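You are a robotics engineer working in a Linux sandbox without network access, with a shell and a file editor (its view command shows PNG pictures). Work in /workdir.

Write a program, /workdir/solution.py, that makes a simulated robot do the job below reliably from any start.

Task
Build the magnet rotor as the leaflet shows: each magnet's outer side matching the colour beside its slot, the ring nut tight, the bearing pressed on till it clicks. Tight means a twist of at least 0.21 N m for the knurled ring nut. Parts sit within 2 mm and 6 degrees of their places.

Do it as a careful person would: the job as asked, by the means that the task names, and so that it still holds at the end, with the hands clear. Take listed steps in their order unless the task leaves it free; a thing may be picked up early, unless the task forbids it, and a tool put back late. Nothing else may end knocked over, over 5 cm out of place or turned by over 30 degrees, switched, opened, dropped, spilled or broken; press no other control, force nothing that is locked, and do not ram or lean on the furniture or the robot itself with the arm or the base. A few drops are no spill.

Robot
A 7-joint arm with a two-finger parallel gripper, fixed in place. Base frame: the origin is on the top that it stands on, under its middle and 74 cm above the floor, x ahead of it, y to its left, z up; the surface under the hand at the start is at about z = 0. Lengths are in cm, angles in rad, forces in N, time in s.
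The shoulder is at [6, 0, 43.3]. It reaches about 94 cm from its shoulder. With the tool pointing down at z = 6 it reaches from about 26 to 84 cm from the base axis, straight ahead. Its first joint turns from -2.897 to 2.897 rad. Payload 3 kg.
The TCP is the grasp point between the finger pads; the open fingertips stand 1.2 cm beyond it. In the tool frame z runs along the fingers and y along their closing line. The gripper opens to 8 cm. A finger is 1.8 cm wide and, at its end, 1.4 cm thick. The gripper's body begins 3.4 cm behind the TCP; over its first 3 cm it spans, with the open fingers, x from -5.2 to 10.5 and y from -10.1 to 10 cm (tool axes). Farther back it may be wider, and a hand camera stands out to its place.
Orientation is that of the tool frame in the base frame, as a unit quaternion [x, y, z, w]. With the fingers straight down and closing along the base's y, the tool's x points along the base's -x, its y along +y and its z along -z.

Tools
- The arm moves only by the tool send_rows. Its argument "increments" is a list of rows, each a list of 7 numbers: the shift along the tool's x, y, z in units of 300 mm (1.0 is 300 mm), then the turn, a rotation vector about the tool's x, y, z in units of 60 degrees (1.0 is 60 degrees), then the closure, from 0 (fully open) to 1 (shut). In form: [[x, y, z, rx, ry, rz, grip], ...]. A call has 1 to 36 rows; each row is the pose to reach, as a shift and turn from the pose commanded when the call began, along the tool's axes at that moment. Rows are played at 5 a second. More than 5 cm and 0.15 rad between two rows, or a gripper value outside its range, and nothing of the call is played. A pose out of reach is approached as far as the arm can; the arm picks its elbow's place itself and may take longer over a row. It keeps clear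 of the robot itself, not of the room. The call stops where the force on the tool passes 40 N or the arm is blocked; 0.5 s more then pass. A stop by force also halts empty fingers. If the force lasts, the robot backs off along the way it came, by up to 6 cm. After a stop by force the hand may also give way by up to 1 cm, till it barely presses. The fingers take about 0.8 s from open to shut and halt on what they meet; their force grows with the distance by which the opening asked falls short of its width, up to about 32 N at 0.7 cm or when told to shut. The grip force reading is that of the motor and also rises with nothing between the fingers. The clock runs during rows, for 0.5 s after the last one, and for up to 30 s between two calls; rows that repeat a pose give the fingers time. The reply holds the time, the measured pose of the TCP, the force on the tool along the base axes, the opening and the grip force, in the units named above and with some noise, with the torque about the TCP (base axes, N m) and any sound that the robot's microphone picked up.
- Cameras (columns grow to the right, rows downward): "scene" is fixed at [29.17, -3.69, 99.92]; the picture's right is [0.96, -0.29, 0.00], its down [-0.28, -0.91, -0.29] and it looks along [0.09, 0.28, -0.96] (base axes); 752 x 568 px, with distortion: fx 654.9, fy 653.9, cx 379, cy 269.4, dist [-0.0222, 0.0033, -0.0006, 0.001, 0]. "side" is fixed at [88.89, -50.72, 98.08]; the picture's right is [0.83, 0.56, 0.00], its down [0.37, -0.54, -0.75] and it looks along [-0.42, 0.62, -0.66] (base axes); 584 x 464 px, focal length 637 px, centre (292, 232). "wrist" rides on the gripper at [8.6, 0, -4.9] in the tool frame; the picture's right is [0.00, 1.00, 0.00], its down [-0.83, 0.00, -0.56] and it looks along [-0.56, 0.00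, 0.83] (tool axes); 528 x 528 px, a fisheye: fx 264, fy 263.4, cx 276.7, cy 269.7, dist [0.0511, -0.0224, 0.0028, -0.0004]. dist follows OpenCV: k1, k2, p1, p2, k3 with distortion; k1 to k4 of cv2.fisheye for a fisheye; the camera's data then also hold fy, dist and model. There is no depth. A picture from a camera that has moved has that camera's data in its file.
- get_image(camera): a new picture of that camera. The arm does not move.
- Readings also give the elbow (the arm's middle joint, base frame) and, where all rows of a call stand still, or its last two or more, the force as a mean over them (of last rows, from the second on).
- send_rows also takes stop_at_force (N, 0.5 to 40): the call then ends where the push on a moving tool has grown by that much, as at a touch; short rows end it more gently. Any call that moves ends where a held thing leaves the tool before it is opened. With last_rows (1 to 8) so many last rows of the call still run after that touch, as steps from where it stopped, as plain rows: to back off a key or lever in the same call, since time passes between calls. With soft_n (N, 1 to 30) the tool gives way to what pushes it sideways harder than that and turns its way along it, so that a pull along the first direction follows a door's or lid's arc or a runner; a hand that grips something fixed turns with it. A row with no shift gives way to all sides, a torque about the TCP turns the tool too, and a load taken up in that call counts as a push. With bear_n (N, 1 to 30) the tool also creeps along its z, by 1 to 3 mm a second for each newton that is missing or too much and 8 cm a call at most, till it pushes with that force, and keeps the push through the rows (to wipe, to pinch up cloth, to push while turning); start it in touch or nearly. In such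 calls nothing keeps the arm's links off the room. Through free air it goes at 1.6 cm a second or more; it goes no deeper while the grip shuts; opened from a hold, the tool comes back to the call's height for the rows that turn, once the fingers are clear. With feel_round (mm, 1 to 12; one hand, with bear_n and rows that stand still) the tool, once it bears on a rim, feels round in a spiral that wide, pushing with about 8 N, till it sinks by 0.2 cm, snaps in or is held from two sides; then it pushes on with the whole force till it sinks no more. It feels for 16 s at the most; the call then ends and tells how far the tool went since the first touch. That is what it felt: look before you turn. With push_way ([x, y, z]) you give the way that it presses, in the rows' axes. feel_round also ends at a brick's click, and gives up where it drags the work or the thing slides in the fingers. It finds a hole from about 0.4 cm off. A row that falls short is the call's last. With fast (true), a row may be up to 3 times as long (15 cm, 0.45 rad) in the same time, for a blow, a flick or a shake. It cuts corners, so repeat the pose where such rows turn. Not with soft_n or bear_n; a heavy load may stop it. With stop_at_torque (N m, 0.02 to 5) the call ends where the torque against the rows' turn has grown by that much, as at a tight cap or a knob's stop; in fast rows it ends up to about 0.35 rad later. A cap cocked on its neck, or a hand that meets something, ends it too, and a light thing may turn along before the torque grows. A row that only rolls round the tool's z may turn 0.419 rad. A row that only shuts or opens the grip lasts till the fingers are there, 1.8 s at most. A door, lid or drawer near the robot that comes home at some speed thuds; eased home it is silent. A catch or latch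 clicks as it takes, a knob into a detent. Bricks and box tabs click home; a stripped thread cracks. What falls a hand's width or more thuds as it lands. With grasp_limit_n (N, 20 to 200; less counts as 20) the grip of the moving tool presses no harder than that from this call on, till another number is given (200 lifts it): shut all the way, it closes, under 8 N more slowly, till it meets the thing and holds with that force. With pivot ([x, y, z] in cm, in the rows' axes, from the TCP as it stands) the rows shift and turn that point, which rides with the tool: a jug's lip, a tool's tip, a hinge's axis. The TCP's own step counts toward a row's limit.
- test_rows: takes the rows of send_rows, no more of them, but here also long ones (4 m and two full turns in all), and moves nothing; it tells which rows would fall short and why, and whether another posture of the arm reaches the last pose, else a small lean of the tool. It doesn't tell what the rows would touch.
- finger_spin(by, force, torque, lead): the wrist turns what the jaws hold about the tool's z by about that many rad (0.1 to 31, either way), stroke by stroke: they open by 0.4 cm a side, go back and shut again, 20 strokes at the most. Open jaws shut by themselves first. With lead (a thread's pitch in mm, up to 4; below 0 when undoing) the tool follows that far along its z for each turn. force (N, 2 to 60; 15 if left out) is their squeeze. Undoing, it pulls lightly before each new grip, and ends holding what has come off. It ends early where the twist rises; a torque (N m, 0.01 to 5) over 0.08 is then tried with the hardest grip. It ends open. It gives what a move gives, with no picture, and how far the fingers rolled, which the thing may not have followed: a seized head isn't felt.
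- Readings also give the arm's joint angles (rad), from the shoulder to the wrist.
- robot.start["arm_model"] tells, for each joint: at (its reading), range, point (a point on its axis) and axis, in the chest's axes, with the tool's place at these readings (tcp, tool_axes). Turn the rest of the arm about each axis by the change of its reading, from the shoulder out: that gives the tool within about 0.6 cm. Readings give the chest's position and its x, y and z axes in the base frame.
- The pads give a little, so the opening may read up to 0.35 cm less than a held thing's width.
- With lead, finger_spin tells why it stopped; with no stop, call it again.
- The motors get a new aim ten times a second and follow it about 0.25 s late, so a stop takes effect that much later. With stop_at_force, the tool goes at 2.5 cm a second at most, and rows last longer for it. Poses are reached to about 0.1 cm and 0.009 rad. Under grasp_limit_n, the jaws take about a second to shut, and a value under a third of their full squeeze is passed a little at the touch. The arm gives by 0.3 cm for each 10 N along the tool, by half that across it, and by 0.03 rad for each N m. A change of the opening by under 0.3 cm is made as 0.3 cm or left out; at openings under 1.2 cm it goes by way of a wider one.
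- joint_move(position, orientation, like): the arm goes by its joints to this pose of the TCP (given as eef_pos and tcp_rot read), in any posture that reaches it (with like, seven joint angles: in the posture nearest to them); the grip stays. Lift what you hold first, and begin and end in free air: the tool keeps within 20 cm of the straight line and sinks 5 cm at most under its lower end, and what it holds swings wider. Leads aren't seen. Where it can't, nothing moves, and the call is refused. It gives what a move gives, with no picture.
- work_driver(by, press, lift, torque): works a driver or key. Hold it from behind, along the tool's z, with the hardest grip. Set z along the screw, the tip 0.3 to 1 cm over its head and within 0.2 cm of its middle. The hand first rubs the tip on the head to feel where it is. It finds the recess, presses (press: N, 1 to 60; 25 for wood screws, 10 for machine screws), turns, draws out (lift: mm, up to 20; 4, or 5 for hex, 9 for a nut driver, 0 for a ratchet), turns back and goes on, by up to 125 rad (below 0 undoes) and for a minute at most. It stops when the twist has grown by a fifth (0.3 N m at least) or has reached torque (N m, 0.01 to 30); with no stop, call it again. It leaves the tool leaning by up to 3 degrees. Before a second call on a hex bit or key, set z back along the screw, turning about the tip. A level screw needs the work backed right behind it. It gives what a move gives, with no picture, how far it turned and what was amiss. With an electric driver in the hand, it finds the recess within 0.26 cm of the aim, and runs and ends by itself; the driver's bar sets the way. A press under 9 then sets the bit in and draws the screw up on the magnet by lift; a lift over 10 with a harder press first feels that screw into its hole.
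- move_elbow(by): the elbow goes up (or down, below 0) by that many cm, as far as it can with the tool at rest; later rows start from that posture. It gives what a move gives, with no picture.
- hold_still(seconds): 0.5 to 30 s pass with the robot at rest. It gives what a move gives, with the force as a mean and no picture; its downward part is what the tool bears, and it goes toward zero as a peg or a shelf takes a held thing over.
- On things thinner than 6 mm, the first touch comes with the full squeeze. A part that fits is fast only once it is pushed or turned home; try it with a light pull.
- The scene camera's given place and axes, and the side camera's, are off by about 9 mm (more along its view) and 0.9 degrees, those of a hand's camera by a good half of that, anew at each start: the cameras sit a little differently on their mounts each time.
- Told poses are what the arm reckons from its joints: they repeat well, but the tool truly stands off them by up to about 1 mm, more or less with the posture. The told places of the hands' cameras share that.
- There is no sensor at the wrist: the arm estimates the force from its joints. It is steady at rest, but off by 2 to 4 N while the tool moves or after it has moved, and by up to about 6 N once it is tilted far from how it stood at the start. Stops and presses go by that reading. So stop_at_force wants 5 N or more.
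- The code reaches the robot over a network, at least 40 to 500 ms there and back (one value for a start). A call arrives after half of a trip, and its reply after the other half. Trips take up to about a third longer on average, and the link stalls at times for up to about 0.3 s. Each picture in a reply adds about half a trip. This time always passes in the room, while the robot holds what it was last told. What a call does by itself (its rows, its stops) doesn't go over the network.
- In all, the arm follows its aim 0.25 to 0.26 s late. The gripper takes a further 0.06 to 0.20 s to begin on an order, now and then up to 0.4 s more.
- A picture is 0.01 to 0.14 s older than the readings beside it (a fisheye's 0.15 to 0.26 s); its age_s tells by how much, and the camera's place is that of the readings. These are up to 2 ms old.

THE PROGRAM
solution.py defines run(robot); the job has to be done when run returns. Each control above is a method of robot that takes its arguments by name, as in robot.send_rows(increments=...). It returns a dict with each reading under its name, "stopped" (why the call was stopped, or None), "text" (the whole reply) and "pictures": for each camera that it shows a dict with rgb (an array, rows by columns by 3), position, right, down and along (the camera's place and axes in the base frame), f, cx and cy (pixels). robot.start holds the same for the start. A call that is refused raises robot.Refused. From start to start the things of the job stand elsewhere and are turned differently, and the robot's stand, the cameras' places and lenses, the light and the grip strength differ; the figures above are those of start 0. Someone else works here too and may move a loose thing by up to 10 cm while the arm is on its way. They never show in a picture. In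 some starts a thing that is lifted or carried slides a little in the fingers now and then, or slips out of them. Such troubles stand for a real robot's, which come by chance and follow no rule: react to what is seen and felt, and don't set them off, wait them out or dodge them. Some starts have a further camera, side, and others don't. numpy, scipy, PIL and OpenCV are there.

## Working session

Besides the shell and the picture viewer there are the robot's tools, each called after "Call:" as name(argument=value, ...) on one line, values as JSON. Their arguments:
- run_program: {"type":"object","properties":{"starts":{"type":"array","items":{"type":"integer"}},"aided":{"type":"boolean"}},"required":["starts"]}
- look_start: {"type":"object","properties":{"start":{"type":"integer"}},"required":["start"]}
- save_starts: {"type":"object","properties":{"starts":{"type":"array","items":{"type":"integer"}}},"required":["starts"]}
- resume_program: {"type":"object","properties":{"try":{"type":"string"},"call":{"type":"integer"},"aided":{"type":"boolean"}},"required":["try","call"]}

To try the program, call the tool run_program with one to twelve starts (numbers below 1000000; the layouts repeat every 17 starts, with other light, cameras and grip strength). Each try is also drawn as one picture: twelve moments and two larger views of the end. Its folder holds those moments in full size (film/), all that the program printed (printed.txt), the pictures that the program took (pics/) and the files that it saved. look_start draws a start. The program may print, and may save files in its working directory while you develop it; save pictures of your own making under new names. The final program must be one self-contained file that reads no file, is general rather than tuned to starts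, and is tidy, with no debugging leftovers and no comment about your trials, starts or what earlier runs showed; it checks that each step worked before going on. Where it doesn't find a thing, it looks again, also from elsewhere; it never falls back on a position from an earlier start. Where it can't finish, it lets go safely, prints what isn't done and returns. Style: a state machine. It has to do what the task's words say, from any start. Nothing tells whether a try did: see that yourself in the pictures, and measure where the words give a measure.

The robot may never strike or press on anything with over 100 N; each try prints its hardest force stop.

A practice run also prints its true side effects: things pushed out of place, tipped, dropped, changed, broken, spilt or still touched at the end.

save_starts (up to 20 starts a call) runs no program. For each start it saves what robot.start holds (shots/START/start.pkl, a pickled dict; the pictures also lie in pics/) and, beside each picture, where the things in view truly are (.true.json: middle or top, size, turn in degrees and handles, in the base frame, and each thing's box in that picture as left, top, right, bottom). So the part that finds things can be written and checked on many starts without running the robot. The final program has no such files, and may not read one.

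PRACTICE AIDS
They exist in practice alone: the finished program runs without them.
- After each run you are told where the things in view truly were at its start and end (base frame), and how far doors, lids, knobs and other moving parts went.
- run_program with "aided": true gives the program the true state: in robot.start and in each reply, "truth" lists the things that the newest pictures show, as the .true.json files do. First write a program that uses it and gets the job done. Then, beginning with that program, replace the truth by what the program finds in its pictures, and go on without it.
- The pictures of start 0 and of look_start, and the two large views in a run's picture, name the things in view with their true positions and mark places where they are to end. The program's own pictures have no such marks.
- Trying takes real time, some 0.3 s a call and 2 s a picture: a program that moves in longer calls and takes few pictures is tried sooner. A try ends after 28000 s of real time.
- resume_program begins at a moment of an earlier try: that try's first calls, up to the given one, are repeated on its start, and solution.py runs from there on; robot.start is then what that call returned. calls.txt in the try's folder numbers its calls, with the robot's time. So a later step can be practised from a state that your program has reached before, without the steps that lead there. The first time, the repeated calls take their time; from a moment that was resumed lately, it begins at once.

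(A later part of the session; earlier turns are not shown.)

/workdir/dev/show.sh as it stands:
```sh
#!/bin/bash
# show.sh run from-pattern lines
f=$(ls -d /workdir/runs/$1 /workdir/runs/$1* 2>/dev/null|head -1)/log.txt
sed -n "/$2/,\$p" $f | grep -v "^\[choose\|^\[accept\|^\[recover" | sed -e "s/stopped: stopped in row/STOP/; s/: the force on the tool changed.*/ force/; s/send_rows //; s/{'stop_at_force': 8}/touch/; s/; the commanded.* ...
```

```bash
cd /workdir; ps aux | grep -c python; dev/show.sh 029_start33 'TEST DROP' 90
```

```text
2
 TEST DROP from [23.05 24.16 17.14]
[search] shaft 0 t118 call 44 p [23.05 24.16 17.14] yaw -120 lean -0.64 gap 1.93
s11 #51 joint_move REFUSED it found no way there; nothing moved
s12s13 sightings shaft n3 [0.14, 0.12, 0.1, 0.06, 0.05, 0.05] at [39.5 32.56 -0.96] err [13.7 5.06 1.17] dyaw 0 tilt 59/0
 stray n3 half 20 [21.28 24.83 2.8 ] true ([25.8, 27.5, 3.3], 59)
s14s15s16s17 sightings shaft n4 [0.05, 0.05, 0.02] at [24.38 27.31 -0.09] err [-1.42 -0.19 2.04] dyaw 0 tilt 59/0
 stray n4 half 3 [20.98 25.13 1.6 ] true ([25.8, 27.5, 3.3], 59)
 silhouette 0.43
 fallen None
s18s19s20 #83 joint_move REFUSED it found no way there; nothing moved
 #85 joint_move REFUSED it found no way there; nothing moved
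s21s22 sightings shaft n8 [0.14, 0.13, 0.12, 0.12, 0.09, 0.05] at [39.61 32.67 -0.95] err [13.81 5.17 1.18] dyaw 0 tilt 59/0
 stray n8 half 42 [21.15 24.92 1.6 ] [ 53.25 -16.78 1.6 ] [18.75 51.62 2.8 ] [17.85 58.22 0.4 ] [ 69.75 -17.08 1.6 ] true ([25.8, 27.5, 3.3], 59)
s23s24s25s26 sightings shaft n4 [] 
 stray n4 half 3 [ 56.25 -19.78 2.8 ] [ 50.25 -19.78 1.6 ] true ([25.8, 27.5, 3.3], 59)
 silhouette 0.15
 fallen None
 silhouette 0.17
 fallen None
s27s28s29s30s31s32 sightings shaft n14 [0.28, 0.27, 0.25, 0.12, 0.1, 0.09] at [94.85 62.52 0.06] err [69.05 35.02 2.19] dyaw 0 tilt 59/0
 stray n14 half 70 [20.85 24.92 1.6 ] [-27.75 60.62 2.8 ] [-29.85 -12.88 0.4 ] [-22.95 -13.18 2.8 ] true ([25.8, 27.5, 3.3], 59)
s33s34s35s36 sightings shaft n4 [] 
 stray n4 half 3 [-28.35 -15.88 0.4 ] true ([25.8, 27.5, 3.3], 59)
 silhouette 0.20
 fallen None
 TROUBLE the shaft is not to be found
[search] shaft 0 t375 call 141 p [-29.76 -12.88 16.99] yaw -101 lean 0.00 gap 7.99
 #145 joint_move REFUSED it found no way there; nothing moved
 MOVE FAILED the arm can't reach its aim goal [24.7 21.62 24. ] yaw 114 lean -0.00 at [31.2 12.59 23.97] off 0.625 q [-0.27 -0.59 1.01 3.03 0.89 0.65 1.66] search|search|
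 TEXT time: 390.1 | eef_pos: [31.2, 12.59, 23.97] | tcp_rot: [0.776, 0.631, 0.0, -0.001] | ft_force: [1.4, -1.9, -0.9] | torque: [0.33, 0.13, 0.07] | finger_gap: 7.99 | g
 #154 joint_move REFUSED it found no way there; nothing moved
s37 #157 joint_move REFUSED it found no way there; nothing moved
s38 sightings shaft n2 [0.14, 0.12, 0.1, 0.07, 0.07, 0.03] at [40.68 21.19 0.48] err [14.88 -6.31 2.61] dyaw 0 tilt 59/0
 stray n2 half 20 [20.98 23.93 2.8 ] [26.68 29.93 1.6 ] true ([25.8, 27.5, 3.3], 59)
s39s40s41s42 sightings shaft n4 [0.04, 0.01] at [24.05 25.97 -0.02] err [-1.75 -1.53 2.11] dyaw 0 tilt 59/0
 stray n4 half 3 [20.68 25.13 2.8 ] true ([25.8, 27.5, 3.3], 59)
 silhouette 0.40
 fallen None
 #179 joint_move REFUSED it found no way there; nothing moved
s43s44s45 #196 joint_move REFUSED it found no way there; nothing moved
s46 sightings shaft n4 [0.06, 0.06, 0.03, 0.02, 0.01] at [24.73 27.39 -0. ] err [-1.07 -0.11 2.13] dyaw 0 tilt 59/0
 stray n4 half 3 [25.78 27.23 2.8 ] true ([25.8, 27.5, 3.3], 59)
 silhouette 0.41
 fallen None
s47s48s49 #211 joint_move REFUSED it found no way there; nothing moved
 #213 joint_move REFUSED it found no way there; nothing moved
s50s51 sightings shaft n7 [0.13, 0.11, 0.1, 0.08, 0.08, 0.08] at [39.59 32.59 -0.76] err [13.79 5.09 1.37] dyaw 0 tilt 59/0
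 stray n7 half 42 [20.85 24.62 1.6 ] [ 62.25 -14.38 2.8 ] [17.85 58.52 0.4 ] [ 69.75 -17.08 1.6 ] [18.75 52.52 0.4 ] true ([25.8, 27.5, 3.3], 59)
s52s53s54s55 sightings shaft n4 [] 
 stray n4 half 3 true ([25.8, 27.5, 3.3], 59)
s56s57s58s59s60s61 sightings shaft n13 [0.31, 0.29, 0.2, 0.1, 0.09, 0.09] at [94.18 61.78 0.23] err [68.38 34.28 2.36] dyaw 0 tilt 59/0
 stray n13 half 70 [20.85 24.92 1.6 ] [-31.95 -12.88 0.4 ] [-31.05 62.42 0.4 ] [ 97.35 -15.88 1.6 ] [ 3.75 -23.68 2.8 ] true ([25.8, 27.5, 3.3], 59)
s62s63s64s65 sightings shaft n4 [] 
 stray n4 half 3 true ([25.8, 27.5, 3.3], 59)
s66s67s68s69 sightings shaft n4 [] 
 stray n4 half 3 [-28.95 -15.88 0.4 ] [-28.95 -10.48 0.4 ] true ([25.8, 27.5, 3.3], 59)
 silhouette 0.21
 fallen None
 silhouette 0.17
 fallen None
 TROUBLE the shaft is not to be found
[search] shaft 0 t708 call 287 p [-31.93 -12.9 17. ] yaw -101 lean -0.00 gap 7.99
s70 #294 joint_move REFUSED it found no way there; nothing moved
 #296 joint_move REFUSED it found no way there; nothing moved
s71s72 sightings shaft n3 [0.13, 0.13, 0.1, 0.06, 0.05, 0.04] at [25.28 27.08 -0.9 ] err [-0.52 -0.42 1.23] dyaw 0 tilt 59/0
 stray n3 half 20 [20.98 24.83 1.6 ] true ([25.8, 27.5, 3.3], 59)
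s73s74s75s76 sightings shaft n4 [0.05, 0.05, 0.02] at [24.32 27.28 0.01] err [-1.48 -0.22 2.14] dyaw 0 tilt 59/0
 stray n4 half 3 [20.98 25.13 1.6 ] true ([25.8, 27.5, 3.3], 59)
 silhouette 0.44
 fallen None
s77s78s79 #329 joint_move REFUSED it found no way there; nothing moved
 #331 joint_move REFUSED it found no way there; nothing moved
s80s81 sightings shaft n8 [0.15, 0.14, 0.11, 0.08, 0.07, 0.04] at [30.53 45.31 -0.14] err [ 4.73 17.81 1.99] dyaw 0 tilt 59/0
 stray n8 half 42 [20.85 24.62 1.6 ] [ 52.35 -16.78 1.6 ] [ 66.45 -14.38 2.8 ] [17.85 58.52 0.4 ] [ 69.75 -17.08 1.6 ] true ([25.8, 27.5, 3.3], 59)
s82s83s84s85 sightings shaft n4 [] 
 stray n4 half 3 [ 55.35 -19.78 1.6 ] [ 49.35 -19.78 1.6 ] true ([25.8, 27.5, 3.3], 59)
 silhouette 0.18
 fallen None
 silhouette 0.16
 fallen None
s86s87s88s89 sightings shaft n4 [] 
 stray n4 half 3 true ([25.8, 27.5, 3.3], 59)
s90s91s92s93s94s95 sightings shaft n14 [0.29, 0.27, 0.24, 0.11, 0.1, 0.09] at [95.1 64.77 -0.31] err [69.3 37.27 1.82] dyaw 0 tilt 59/0
 stray n14 half 70 [20.85 24.92 1.6 ] [-31.05 62.42 0.4 ] [-32.55 -12.88 0.4 ] [-27.45 -13.18 1.6 ] [-23.25 -13.18 2.8 ] true ([25.8, 27.5, 3.3], 59)
s96s97s98s99 sightings shaft n4 [] 
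 stray n4 half 3 [-29.55 -15.88 0.4 ] [-29.55 -10.18 0.4 ] true ([25.8, 27.5, 3.3], 59)
 silhouette 0.19
 fallen None
 silhouette 0.16
 fallen None
```

```bash
cd /workdir; cat src/e_find.py
```

```text
# ---------------------------------------------------------------- finding things

def colour_layer(views, colour, points, hiding):
    """How much of the colour the views show at a grid of points, and where any of them sees the grid."""
    total, weights = np.zeros(points.shape[:2], np.float32), np.zeros(points.shape[:2], np.float32)
    for view in views:
        coarse = points[1::3, 1::3]
        nearness = (view.camera.p[2] / np.linalg.norm(coarse - view.camera.p, axis=-1) ** 3) * 1e3
        weight = np.float32(nearness * view.shows(coarse, hiding))
        weight = cv2.resize(cv2.erode(weight, None), total.shape, interpolation=cv2.INTER_NEAREST)
        total += weight * view.has_colour(points, colour)
        weights += weight
    return total / (weights + 1e-9), np.float32(weights > 0)


def matches(patches, period, views, middle, half, hiding, count=3):
    """The poses within a square on the table at which these patches show, each with a score from 0 to 1."""
    reach = max(np.linalg.norm(points[:, :2], axis=1).max() for _, points in patches)
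    step = 0.2 if reach < 4 else 0.3 if reach < 15 else 0.7
    margin = int(reach / step) + 1
    places = grid(middle * [1, 1, 0], half + margin * step, step)
    layers = [colour_layer(views, colour, places + points[0, 2] * UP, hiding) for colour, points in patches]
    bins, inner = step * (np.arange(-margin, margin + 2) - 0.5), np.s_[margin:-margin, margin:-margin]
    best = best_yaw = 0
    for yaw in np.linspace(0, period, int(period * reach / (2 * step)) + 1, endpoint=False):
        score = 1
        for (_, points), (layer, seen) in zip(patches, layers):
            x, y, _ = upright([0, 0, 0], yaw).apply(points).T
            kernel = np.float32(np.histogram2d(y, x, bins=[bins, bins])[0] / len(points))
            score = score * (cv2.filter2D(layer, -1, kernel) / np.maximum(cv2.filter2D(seen, -1, kernel), 0.6))[inner]
        best, best_yaw = np.maximum(best, score), np.where(score > best, yaw, best_yaw)
    best = cv2.GaussianBlur(best, (3, 3), 0.5).clip(min=0) ** min(1, 3 / len(patches))
    peaks = np.argwhere((best == ndimage.maximum_filter(best, int(3 / step))) & (best > 0.08))
    peaks = sorted(map(tuple, peaks), key=lambda peak: -best[peak])[:count]
    return [(float(best[peak]), upright(places[inner][peak], best_yaw[peak])) for peak in peaks]


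def candidates(kind, views, middle, half, hiding=(), count=3):
    """Things of this kind, where the views have one of its looks; each with a score."""
    return [(score, Thing(kind, pose)) for patches in kind.looks
            for score, pose in matches(patches, kind.period, views, middle, half, hiding, count)]


def sightings(kind, views, middle, half, hiding=()):
    """Things of this kind that both colours and edges speak for, the likeliest first, each with a score."""
    found = []
    for score, thing in candidates(kind, views, middle, half, hiding):
        spread, yaw, z = 0.25, 0.06 * (kind.period > 0), 0.4 * (isinstance(kind, Part) and len(views) > 1)
        if kind is LEAFLET_FOOT:
            thing, spread, yaw = Thing(LEAFLET, thing.pose * LEAFLET_LEAN), 0.6, 0.03
        nearest = sorted(views, key=lambda view: (not view.shows(thing.pose.apply([[0, 0, 1]]))[0],
                                                  np.linalg.norm(view.camera.p - thing.pose.p)))[:4]
        thing, quality = fit(thing, nearest, freedom(spread, spread, z, yaw), hiding)
        found.append((score * quality, thing))
    return sorted(found, key=lambda sighting: -sighting[0])


def confusing(part, things):
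    """The things, with those that may show a fallen part's colour as backdrops."""
    plain = (RACK, STAND) if part.fallen.colour.wanted else ()
    return [thing if thing.kind in plain else Backdrop(*thing) for thing in things]


def stray_places(part, views, middle, half, things):
    """Places where the views agree on a blot of a part's colour that no known thing explains, the likeliest first."""
    colour, size = part.fallen.colour, np.linalg.norm(part.rims[:, :2], axis=1).max()
    outer, found = np.hypot(size, min(part.height / 2, 2)) + 0.8, []
    for z in (0.4, 1.6, 2.8):
        patches = [(colour, ring(0.1, size / 2, z)), (~colour, ring(outer, outer + 0.5, z))]
        blots = matches(patches, 0.0, views, middle, half, confusing(part, things))
        found += [(score, blot.p + z * UP) for score, blot in blots]
    places = []
    for score, place in sorted(found, key=lambda candidate: -candidate[0]):
        if score > 0.3 and all(flat_distance(place, other) > 4 for other in places):
            places.append(place)
    return places


class Silhouette:
    """A view's rays round a place: where each ends on what is known, and whether it shows a fallen part's colour."""

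    def __init__(self, view, part, place, things):
        self.part, self.eye = part, view.camera.p
        reach, distance = 0.6 * np.linalg.norm(np.ptp(part.rims, axis=0)) + 1.2, np.linalg.norm(place - self.eye)
        across = Pose(place, turn(turn_between(UP, (self.eye - place) / distance)))
        targets = across.apply(grid(np.zeros(3), reach, reach / 16))
        ladder = self.eye + (targets - self.eye) * (1 + np.linspace(-reach, reach, 40) / distance)[:, None, None, None]
        free = view.shows(ladder, things) & (ladder[..., 2] > 0)
        telling = free[0] & ndimage.binary_erosion(view.shows(ladder[0], confusing(part, things)), border_value=1)
        marked = ndimage.binary_closing(view.has_colour(targets, part.fallen.colour)) & telling
        telling &= ndimage.binary_dilation(marked, iterations=4)
        ends = np.take_along_axis(ladder, np.minimum(free.sum(axis=0), 39)[None, ..., None], axis=0)[0]
        self.ends, self.marked = ends[telling], marked[telling]

    def overlap(self, origins, axes):
        """For poses of the part, given as arrays: on how many rays it and the colour both lie, and either does."""
        eye, ends = ((points - origins[:, None]) @ axes for points in (self.eye, self.ends))
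        covered = np.any([solid.blocks(eye, ends) for solid in self.part.solids], axis=0)
        return np.array([(covered & self.marked).sum(axis=1), (covered | self.marked).sum(axis=1)])


def silhouette_pose(part, views, place, things):
    """The pose near a place in which a part best fills its colour in all views, and how well, from 0 to 1."""
    silhouettes = [Silhouette(view, part, place, things) for view in views]
    chance, middle = np.random.default_rng(0), part.height * 0.4 * UP
    centres, turns = place + chance.normal(0, 0.4, (900, 3)), Rotation.from_quat(chance.normal(size=(900, 4)))
    for spread in 0.45 * 0.75 ** np.arange(10):
        axes = turns.as_matrix()
        origins = centres - axes @ middle
        both, either = sum(silhouette.overlap(origins, axes) for silhouette in silhouettes)
        sunk = -(origins[:, 2] + (axes[:, 2] @ part.rims.T).min(axis=1))
        scores = both / (either + 1) - 0.3 * np.maximum(sunk - 0.05, 0)
        best = np.argsort(-scores)[:30]
        parents, change = np.tile(best, 14), spread * chance.normal(size=(420, 6))
        change[:30] = 0
        centres, turns = centres[parents] + change[:, :3], Rotation.from_rotvec(0.7 * change[:, 3:]) * turns[parents]
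    return Pose(origins[best[0]], axes[best[0]]), float(scores[best[0]])


def settled(part):
    """The part, levelled where it is all but level, and on the table or the rack where it is all but on them."""
    if part.kind.reversible and part.pose.R[2, 2] < 0:
        part = part.reversed()
    heights = part.pose.R[2]
    steepest = np.abs(heights).argmax()
    tilt = turn_between(part.pose.R[:, steepest] * np.sign(heights[steepest]), UP)
    if np.linalg.norm(tilt) < 0.17:
        part = part.turned(tilt)
    drop = min(part.lowest, part.lowest - RACK.height, key=abs)
    return part.at(part.pose.raised(-drop)) if abs(drop) < 0.25 else part


def fallen_part(part, views, place, things):
    """A part that lies anyhow near a place, or None where the views do not bear one out."""
    pose, overlap = silhouette_pose(part, views, place, things)
    if overlap < 0.33:
        return None
    thing = Thing(part, pose)
    spins = np.linspace(0, part.period, 16 if part.period else 1, endpoint=False)
    ends = [thing, thing.reversed()] if part is CORE else [settled(thing)]
    guesses = sorted((end.turned(spin * end.axis) for end in ends for spin in spins),
                     key=lambda guess: -likeness(guess, views, things, unseen=0.3))
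    fits = []
    for guess in guesses[:3]:
        turns = [pivot(guess, guess.centre, 0.08 * axis) for axis in guess.pose.R.T]
        fits.append(fit(guess, views, np.vstack([freedom(0.1, 0.1, 0.1), *turns]), things))
    thing, quality = max(fits, key=lambda fitted: fitted[1])
    return settled(thing) if quality > 0.3 else None
```

View /workdir/runs/029_start33/film.png

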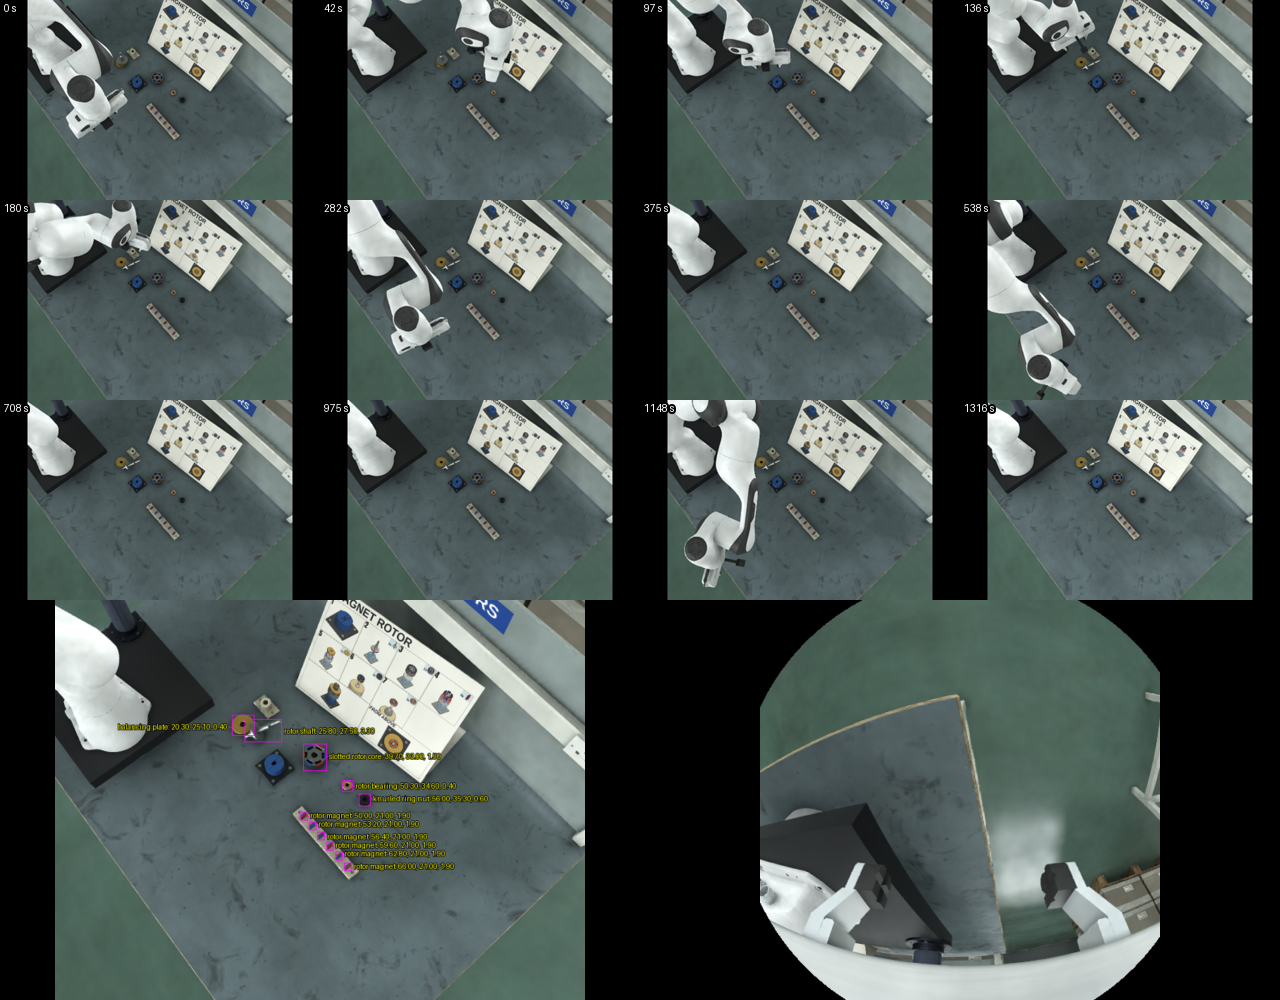

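```bash
cd /workdir; cat src/d_view.py; cat dev/vis.py; dev/show.sh 029_start26 'TEST DROP' 60 | head -70
```

```text
# ---------------------------------------------------------------- pictures

def sample(image, pixels):
    where = pixels.reshape(len(pixels), -1, 2).astype(np.float32)
    return cv2.remap(image, where, None, cv2.INTER_LINEAR).reshape(*pixels.shape[:-1], image.shape[-1])


def grid(middle, half, step):
    """A level square of points; the rows run along x."""
    offsets = step * np.arange(-round(half / step), round(half / step) + 1)
    x, y = np.meshgrid(offsets, offsets)
    return middle + np.stack([x, y, 0 * x], axis=-1)


class View:
    """A picture and the camera that took it; hand is the gripper, where the camera rides on it."""

    def __init__(self, picture, hand=None, mount=None):
        axes = Rotation.from_matrix(np.array([picture["right"], picture["down"], picture["along"]]).T)
        self.told = Pose(np.array(picture["position"], float), axes.as_matrix())
        self.camera = self.told if mount is None else self.told * mount
        self.focal = np.array([picture["f"], picture.get("fy", picture["f"])], float)
        self.centre = np.array([picture["cx"], picture["cy"]], float)
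        self.lens = np.r_[picture.get("dist", []), np.zeros(5)]
        self.fisheye = picture.get("model") == "fisheye"
        self.image = cv2.GaussianBlur(np.asarray(picture["rgb"], np.float32), (0, 0), 0.7)
        self.hand = hand

    def project(self, points):
        seen = (points - self.camera.p) @ self.camera.R
        across, depth, k = seen[..., :2], seen[..., 2:], self.lens
        if self.fisheye:
            radius = np.linalg.norm(across, axis=-1, keepdims=True) + 1e-9
            angle = np.arctan2(radius, depth)
            flat = across / radius * angle * np.polyval([k[3], k[2], k[1], k[0], 1], angle ** 2)
        else:
            flat = across / np.maximum(depth, 1.0)
            square = np.minimum((flat ** 2).sum(axis=-1, keepdims=True), 2.0)
            flat = flat * np.polyval([k[4], k[1], k[0], 1], square)
        return flat * self.focal + self.centre

    @cached_property
    def tints(self):
        """For each pixel: how much lighter, warmer and greener it is than the bare table round it, and its contrast."""
        tints = np.log(self.image + 4) @ np.float32([[1 / 3, 1, -0.5], [1 / 3, 0, 1], [1 / 3, -1, -0.5]])
        ground = grid(self.camera.at_height(0).p, 1.2 * self.camera.p[2], self.camera.p[2] / 25).reshape(-1, 3)
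        ground = ground[self.shows(ground, [PLATFORM]) & (np.linalg.norm(ground, axis=1) < 90)]
        seen = sample(tints, self.project(ground))
        alike = (np.abs(seen[:, None] - seen[::3]) < [0.3, 0.08, 0.06]).all(axis=2)
        table = np.median(seen[alike[:, (alike.sum(axis=0) * (seen[::3, 0] < 5.0)).argmax()]], axis=0)
        small, local = cv2.resize(tints, None, fx=0.25, fy=0.25, interpolation=cv2.INTER_AREA) - table, 0
        for leeway in ([0.55, 0.08, 0.06], [0.3, 0.05, 0.05]):
            bare = (np.abs(small - local) < leeway).all(axis=2, keepdims=True).astype(np.float32)
            local = cv2.GaussianBlur(small * bare, (0, 0), 7) / (cv2.GaussianBlur(bare, (0, 0), 7)[..., None] + 0.01)
        window = cv2.getStructuringElement(cv2.MORPH_ELLIPSE, (5, 5))
        contrast = cv2.morphologyEx(tints[..., 0].copy(), cv2.MORPH_GRADIENT, window)
        return np.dstack([tints - table - cv2.resize(local, tints.shape[1::-1]), contrast])

    def has_colour(self, points, colour):
        return colour.holds(sample(self.tints, self.project(points)))

    def shows(self, points, things=()):
        """Tells for each point whether it is in the picture, and behind neither the hand nor the things."""
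        pixels, size = self.project(points), np.array(self.image.shape[1::-1])
        shown = ((pixels > 4) & (pixels < size - 5)).all(axis=-1)
        if self.fisheye:
            shown &= np.linalg.norm((pixels - self.centre) / self.focal, axis=-1) < 1.0
        for thing in [*things, self.hand] if self.hand else things:
            shown &= ~thing.blocks(self.camera.p, points)
        return shown


class Outline:
    """The edges of a thing that a view should show, and where the picture has them."""

    def __init__(self, view, thing, others=()):
        edges = thing.edges(view.camera.p)
        self.view, self.edges = view, edges[view.shows(thing.pose.apply(edges[:, 0]), [thing, *others])]
        placed = shifted(self.edges, thing.pose)
        along = view.project(placed[:, 0] + 0.01 * placed[:, 1]) - view.project(placed[:, 0])
        self.normals = along[:, ::-1] * [1, -1] / (np.linalg.norm(along, axis=1, keepdims=True) + 1e-9)
        self.pixels = self.weights = None

    def drawn(self, pose):
        return self.view.project(pose.apply(self.edges[:, 0]))

    def sharpness(self, pixels):
        """From 0 to 1: how much the colour changes across the edges at these pixels."""
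        ahead, behind = (np.sqrt(sample(self.view.image, pixels + side * self.normals) + 4) for side in (0.9, -0.9))
        change = np.linalg.norm(ahead - behind, axis=-1)
        return change / (change + 1.0)

    def snap(self, pose, reach):
        """Looks for the true edges within so many pixels of where this pose puts them."""
        ladder = np.arange(-reach - 0.25, reach + 0.26, 0.25)
        pixels = self.drawn(pose) + ladder[:, None, None] * self.normals
        sharp = self.sharpness(pixels)
        peaks = (sharp[1:-1] >= sharp[:-2]) & (sharp[1:-1] >= sharp[2:])
        liked = sharp[1:-1] * peaks * (1 - 0.4 * (ladder[1:-1, None] / reach) ** 2)
        best, each = liked.argmax(axis=0), np.arange(len(self.edges))
        self.pixels = pixels[best + 1, each]
        self.weights = np.clip((liked[best, each] - 0.15) / 0.4, 0, 1)

    def misfit(self, pose):
        return ((self.drawn(pose) - self.pixels) * self.normals).sum(axis=1)

    def agreement(self, pose):
        """For each edge point, from 0 to 1: how well the picture bears it out."""
        return self.weights * (np.abs(self.misfit(pose)) < 1.0)


def likeness(thing, views, others=(), poses=None, unseen=0.0):
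    """The share of a thing's own colours that the views show, at its pose or at each of several near it.

    It is unseen where all its patches are hidden.
    """
    placings = [thing.pose] if poses is None else poses
    hits, count = np.full(len(placings), unseen), 1
    for view in views:
        for colour, points in chain(*thing.kind.looks):
            shown = points[view.shows(thing.pose.apply(points), [thing, *others])]
            if colour.wanted and len(shown):
                hits += view.has_colour(np.array([pose.apply(shown) for pose in placings]), colour).sum(axis=1)
                count += len(shown)
    return float(hits[0] / count) if poses is None else hits / count


def displaced(pose, twist):
    return pose.turned(twist[3:]).moved(twist[:3])


def freedom(x=0.0, y=0.0, z=0.0, yaw=0.0):
    """The ways in which an upright thing may be off, each as a shift and turn of the likely size."""
    twists = np.diag([x, y, z, 0, 0, yaw])
    return twists[twists.any(axis=1)]


def pivot(thing, point, vector):
    """The twist that turns a thing round a point."""
    return np.r_[np.cross(vector, thing.pose.p - point), vector]


def fit(thing, views, twists, others=()):
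    """Moves a thing along the twists until its edges lie on the pictures'; also gives how well they do."""
    def place(amounts):
        return displaced(thing.pose, amounts @ twists)

    def outlines_at(amounts):
        outlines = (Outline(view, thing.at(place(amounts)), others) for view in views)
        return [outline for outline in outlines if len(outline.edges) > 10]

    def best_of(trials):
        poses = [place(trial) for trial in trials]
        score = sum(outline.sharpness(np.array([outline.drawn(pose) for pose in poses])).sum(axis=1)
                    for outline in outlines)
        score *= 1 + likeness(thing, views, others, poses)
        return trials[np.argmax(score * (1 - 0.01 * (trials ** 2).sum(axis=1)))]

    def misfits(amounts):
        pose = place(amounts)
        return np.concatenate([outline.weights * outline.misfit(pose) for outline in outlines] + [0.3 * amounts])

    amounts, unit = np.zeros(len(twists)), np.eye(len(twists))
    outlines, ladder = outlines_at(amounts), np.linspace(-2, 2, 21)
    if not outlines:
        return thing, 0.0
    amounts = best_of(np.array([a * unit[0] + b * unit[1] for a in ladder for b in ladder]))
    for direction in unit[::-1]:
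        amounts = best_of(amounts + np.outer(ladder, direction))
    for reach in (3.0, 2.0, 1.5):
        outlines = outlines_at(amounts) or outlines
        for outline in outlines:
            outline.snap(place(amounts), reach)
        amounts = least_squares(misfits, amounts, loss="cauchy", f_scale=0.5).x
    agreement = np.concatenate([outline.agreement(place(amounts)) for outline in outlines])
    return thing.at(place(amounts)), float(agreement.mean())


def fit_mount(fixture, sightings, others=()):
    """How the camera truly sits on the hand, from views paired with where each puts the fixture.

    Gives the correction of the camera's pose, the fixture, and how well the pictures bear them out.
    """
    def unpack(values):
        mount = displaced(upright([0, 0, 0]), values[:6] * [0.5, 0.5, 0.5, 0.01, 0.01, 0.01])
        for view, _ in sightings:
            view.camera = view.told * mount
        return mount, displaced(fixture.pose, values[6:] @ freedom(x=2, y=2, yaw=0.1))

    def misfits(values):
        pose = unpack(values)[1]
        return np.concatenate([outline.weights * outline.misfit(pose) for outline in outlines] + [0.3 * values])

    values = np.zeros(9)
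    for loss, reach in (("soft_l1", 2.5), ("cauchy", 2.5), ("cauchy", 1.5)):
        outlines = [Outline(view, seen, others) for view, seen in sightings]
        for outline, (_, seen) in zip(outlines, sightings):
            outline.snap(seen.pose, reach)
        values = least_squares(misfits, values, loss=loss, f_scale=0.5).x
        mount, pose = unpack(values)
        sightings = [(view, fixture.at(pose)) for view, _ in sightings]
    return mount, fixture.at(pose), float(np.concatenate([outline.agreement(pose) for outline in outlines]).mean())
import sys,pickle,json,glob,time
def build(*names):
    exec(''.join(open(f'/workdir/src/{n}').read() for n in names),globals())
def nominal_tool(pic):
    cam=View(pic).told
    Rn=np.array([[0,1,0],[-0.8268,0,-0.5625],[-0.5625,0,0.8268]]).T
    return cam*Pose(np.array([8.6,0,-4.9]),Rotation.from_matrix(Rn).as_matrix()).inverse()
def draw(view,things,half=70,sc=3,gain=1.4,others=(),centre=None):
    c=view.project(things[0].pose.apply([0,0,things[0].kind.height/2]) if centre is None else centre)
    x0,y0=c-half; n=int(2*half*sc)
    g=np.arange(n)/sc; X,Y=np.meshgrid(g+x0,g+y0)
    im=np.clip(cv2.remap(view.image,X.astype(np.float32),Y.astype(np.float32),cv2.INTER_CUBIC)*gain,0,255).astype(np.uint8)
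    for t in things:
        o=Outline(view,t,[u for u in [*things,*others] if u is not t])
        if not len(o.edges): continue
        o.snap(t.pose,1.5); ag=o.agreement(t.pose)
        for p,a in zip(o.drawn(t.pose),ag):
            cv2.circle(im,tuple(((p-[x0,y0])*sc*16).astype(int)),12,(0,255,0) if a>0.3 else (255,0,255),-1,cv2.LINE_AA,4)
    return im
def sheet(ims,cols=4,size=390,out='/workdir/pics/a.png'):
    ims=[cv2.resize(i,(size,size),interpolation=cv2.INTER_AREA) if size else i for i in ims]
    while len(ims)%cols: ims.append(ims[0]*0)
    cv2.imwrite(out,np.vstack([np.hstack(ims[i:i+cols]) for i in range(0,len(ims),cols)])[:,:,::-1])
def shots(run):
    D=pickle.load(open(glob.glob(f'/workdir/runs/{run}/shots.pkl')[0],'rb'))
    for s in D['shots']:
        s['view']=View(s['pic'],hand(Pose(*s['tool']),s['gap'],[]))
    D['by']=lambda tag:[s['view'] for s in D['shots'] if s['tag'].startswith(tag)]
    return D
def wire(view,things,sc=1.0,gain=1.5):
    im=np.clip(cv2.resize(view.image,None,fx=sc,fy=sc,interpolation=cv2.INTER_CUBIC)*gain,0,255).astype(np.uint8)
    for t in things:
        o=Outline(view,t)
        for p in o.drawn(t.pose)[::2]: cv2.circle(im,tuple((((p+.5)*sc-.5)*16).astype(int)),8,(0,255,0),-1,cv2.LINE_AA,4)
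    return im
def true_things(D):
    o={}
    mags=sorted([t for t in D['truth'] if 'magnet' in t['name']],key=lambda t:np.hypot(*t['centre'][:2]))
    c=np.array(mags[0]['centre']); P=upright([c[0],c[1],0],bearing_of(np.array(mags[-1]['centre'])-c))
    o={'fixture':Thing(FIXTURE,P*upright([-15,3,0])),'rack':Thing(RACK,P*upright([8,0,0])),'stand':Thing(STAND,P*upright([-30,12,0]))}
    K={'shaft':SHAFT,'core':CORE,'plate':PLATE,'nut':NUT,'bearing':BEARING}
    for i,t in enumerate(mags): o[f'magnet{i}']=Thing(MAGNET,upright([*t['centre'][:2],0.4],np.radians(t['yaw'])))
    for t in D['truth']:
        n=t['name'].split()[-1]; p=upright([*t['centre'][:2],t['foot_top_z'][0]],np.radians(t['yaw']))
        if n=='leaflet': o[n]=Thing(LEAFLET,p*upright([0,-9.65,0])*LEAFLET_LEAN)
        if n in K: o[n]=Thing(K[n],p)
    return o
def calib(D,views,F):
    S=[]
    for v in views:
        v.camera=v.told
        c=candidates(FIXTURE,[v],F.pose.p,3)
        if c:
            t,q=fit(c[0][1].at(upright(c[0][1].pose.p,F.pose.yaw)),[v],freedom(0.25,0.25,yaw=0.03))
            if q>0.3: S.append((v,t))
    m,f,q=fit_mount(F,S)
    for s in D['shots']: s['view'].camera=s['view'].told*m
    return m,f,q,len(S)
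VISION=('a_head.py','b_shapes.py','b_things.py','d_view.py','e_find.py')
ALL=('a_head.py','b_shapes.py','b_things.py','c_arm.py','d_view.py','e_find.py','f_bench.py','g_scout.py','h_job.py')
def load(run):
    D=pickle.load(open((glob.glob(f'/workdir/runs/{run}/shots.pkl') or glob.glob(f'/workdir/runs/{run}*/shots.pkl'))[0],'rb')); K={k.name:k for k in (*ORDER,FIXTURE,RACK,STAND,LEAFLET,WALL,PLATFORM.kind)}
    m=D['shots'][-1]['mount']
    for s in D['shots']:
        s['view']=View(s['pic'],hand(Pose(*s['tool']),s['gap'],[]),m and Pose(*m)); s['tool']=Pose(*s['tool'])
        s['things']=[Thing(K[n],Pose(*p)) for n,p in s['things']]; s['held']=[Thing(K[n],Pose(*p)) for n,p in s['held']]
    return D['shots']
def crop(view,centre,half=50,sc=4,gain=1.5):
    x0,y0=view.project(np.array(centre,float))-half; g=np.arange(int(2*half*sc))/sc; X,Y=np.meshgrid(g+x0,g+y0)
    return np.clip(cv2.remap(view.image,X.astype(np.float32),Y.astype(np.float32),cv2.INTER_CUBIC)*gain,0,255).astype(np.uint8)
 TEST DROP from [21.59 34.25 16.06]
[search] shaft 0 t120 call 48 p [21.59 34.24 16.99] yaw -120 lean -0.39 gap 1.93
 #50 joint_move REFUSED it found no way there; nothing moved
s11s12s13 sightings shaft n3 [0.14, 0.12, 0.12, 0.1, 0.07, 0.06] at [36.8 22.25 -0.8 ] err [ 0. -31.15 2.63] dyaw -0 tilt 107/0
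 stray n3 half 20 [35.05 51.17 2.8 ] true ([36.8, 53.4, 2.0], 107)
s14s15s16s17 sightings shaft n4 [0.07, 0.02, 0.01, 0.01] at [37. 54.49 -0.05] err [0.2 1.09 3.38] dyaw -0 tilt 107/0
 stray n4 half 3 [37.15 54.17 1.6 ] true ([36.8, 53.4, 2.0], 107)
 silhouette 0.75
 fallen centre [36.92 53.42 2.12] up [ 0.94 0.18 -0.29] low 0.00 at [38.86 58.24 3.7 ] err [0.12 0.02 0.12] dyaw -0 tilt 107/107
 rescue cost 0.92 w 1.4 gap 2.8 lean 0.34 at [36.71 52.91 1.93] tilt 1.00 3s
[approach] shaft 0 t174 call 79 p [35.06 51.11 11.94] yaw 120 lean 0.00 gap 8.0
s18 refit shaft n1 q 0.67 like 0.37 moved [-0.02 -0.05 0. ] turned 0.00 at [38.83 58.18 3.7 ] err [ 0.09 -0.04 0.12] dyaw 0 tilt 107/107 
s19 refit shaft n2 q 0.58 like 0.37 moved [-0.01 0.02 0. ] turned 0.00 at [38.82 58.2 3.7 ] err [ 0.09 -0.02 0.12] dyaw 0 tilt 107/107 
[grasp] shaft 0 t195 call 86 p [36.77 52.91 5.9 ] yaw -112 lean 0.33 gap 2.76
 #88 t199 touch p [36.73, 52.88, 1.98] F [-1.4, -1.7, -0.1] gap 2.76
[set_down] shaft 0 t204 call 91 p [36.74 52.87 3.92] yaw -112 lean 0.33 gap 1.43
s20 INHAND shaft true [-0.52 0.09 0.08] tilt 58 model [-0.56 -0. 0.05] gap 1.43
 refit shaft n1 q 0.47 like 0.83 moved [-0. 0.01 -0.09] turned 0.00 at [63.79 8.48 13.69] err [ 0.06 -0.07 -0.08] dyaw -0 tilt 58/57 
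 refit shaft n1 q 0.57 like 0.85 moved [0. 0.01 0.01] turned 0.02 at [63.84 8.49 13.86] err [ 0.07 -0.07 0.01] dyaw -0 tilt 58/58 
s21 INHAND shaft true [-0.48 0.09 0.08] tilt 58 model [-0.56 0.01 0.04] gap 1.43
 refit shaft n1 q 0.58 like 0.86 moved [ 0. -0. -0.02] turned 0.00 at [63.87 8.4 4.52] err [ 0.1 -0.06 -0.03] dyaw -0 tilt 58/58 
 refit shaft n1 q 0.58 like 0.85 moved [ 0. -0. -0.01] turned 0.00 at [63.87 8.4 4.54] err [ 0.1 -0.06 -0.01] dyaw 0 tilt 58/58 
 #99 t219 touch p [58.86, 7.6, 3.83] F [-0.8, -0.5, -2.0] gap 1.43
[search] shaft 0 t224 call 102 p [58.9 7.64 16.98] yaw -172 lean -0.52 gap 2.23
s22s23s24 sightings shaft n3 [0.13, 0.11, 0.06, 0.05, 0.04, 0.03] at [60.43 7.51 -1. ] err [0.73 0.11 1.13] dyaw -0 tilt 56/0
 stray n3 half 20 [ 42.21 -11.22 0.4 ] [ 49.11 -10.32 1.6 ] [59.91 7.38 2.8 ] true ([59.7, 7.4, 3.3], 56)
s25s26s27s28 sightings shaft n4 [] 
 stray n4 half 3 [39.21 -8.22 1.6 ] true ([59.7, 7.4, 3.3], 56)
 silhouette 0.15
 fallen None
s29s30s31s32 sightings shaft n4 [] 
 stray n4 half 3 [ 46.11 -13.32 2.8 ] [52.11 -7.32 2.8 ] true ([59.7, 7.4, 3.3], 56)
 silhouette 0.15
 fallen None
 silhouette 0.15
 fallen None
s33s34s35s36 sightings shaft n4 [0.07] at [60.37 7.48 -0.25] err [0.67 0.08 1.88] dyaw -0 tilt 56/0
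 stray n4 half 3 [62.61 7.68 0.4 ] true ([59.7, 7.4, 3.3], 56)
 silhouette 0.59
 fallen None
s37s38s39 #174 joint_move REFUSED it found no way there; nothing moved
s40 #177 joint_move REFUSED it found no way there; nothing moved
s41 sightings shaft n8 [0.22, 0.13, 0.1, 0.07, 0.07, 0.06] at [26.15 58.79 -1.05] err [-33.55 51.39 1.08] dyaw -0 tilt 56/0
 stray n8 half 42 [ 8.51 47.74 1.6 ] [60.11 7.24 1.6 ] [19.01 -8.06 2.8 ] [10.01 -3.86 0.4 ] [ 7.01 11.14 0.4 ] true ([59.7, 7.4, 3.3], 56)
s42s43s44s45 sightings shaft n4 [] 
 stray n4 half 3 true ([59.7, 7.4, 3.3], 56)
s46s47s48s49 sightings shaft n4 [0.01] at [19.2 -9.61 0.03] err [-40.5 -17.01 2.16] dyaw -0 tilt 56/0
 stray n4 half 3 [ 16.01 -11.06 1.6 ] [22.01 -9.56 0.4 ] true ([59.7, 7.4, 3.3], 56)
 silhouette 0.20
 fallen None
 silhouette 0.22
 fallen None
s50s51s52s53s54s55s56 sightings shaft n15 [0.28, 0.23, 0.23, 0.17, 0.15, 0.13] at [ 98.81 -36.03 0.07] err [ 39.11 -43.43 2.2 ] dyaw -0 tilt 56/0
 stray n15 half 70 [ 8.51 47.74 1.6 ] [-18.19 66.04 2.8 ] [ 9.11 15.64 2.8 ] [-29.59 8.14 2.8 ] [62.51 7.84 0.4 ] [88.91 -8.96 0.4 ] [ 2.21 15.64 0.4 ] true ([59.7, 7.4, 
s57s58s59s60s61 sightings shaft n4 [] 
 stray n4 half 3 true ([59.7, 7.4, 3.3], 56)
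 TROUBLE the shaft is not to be found
[search] shaft 0 t623 call 266 p [12.86 34.35 16.96] yaw 139 lean -0.00 gap 7.98
s62s63s64 sightings shaft n3 [0.13, 0.13, 0.06, 0.05, 0.05, 0.04] at [60.45 7.52 -0.79] err [0.75 0.12 1.34] dyaw -0 tilt 56/0
 stray n3 half 20 [ 61.71 -10.92 0.4 ] [ 53.61 -10.02 1.6 ] [ 42.21 -11.22 0.4 ] [59.91 7.38 2.8 ] true ([59.7, 7.4, 3.3], 56)
```

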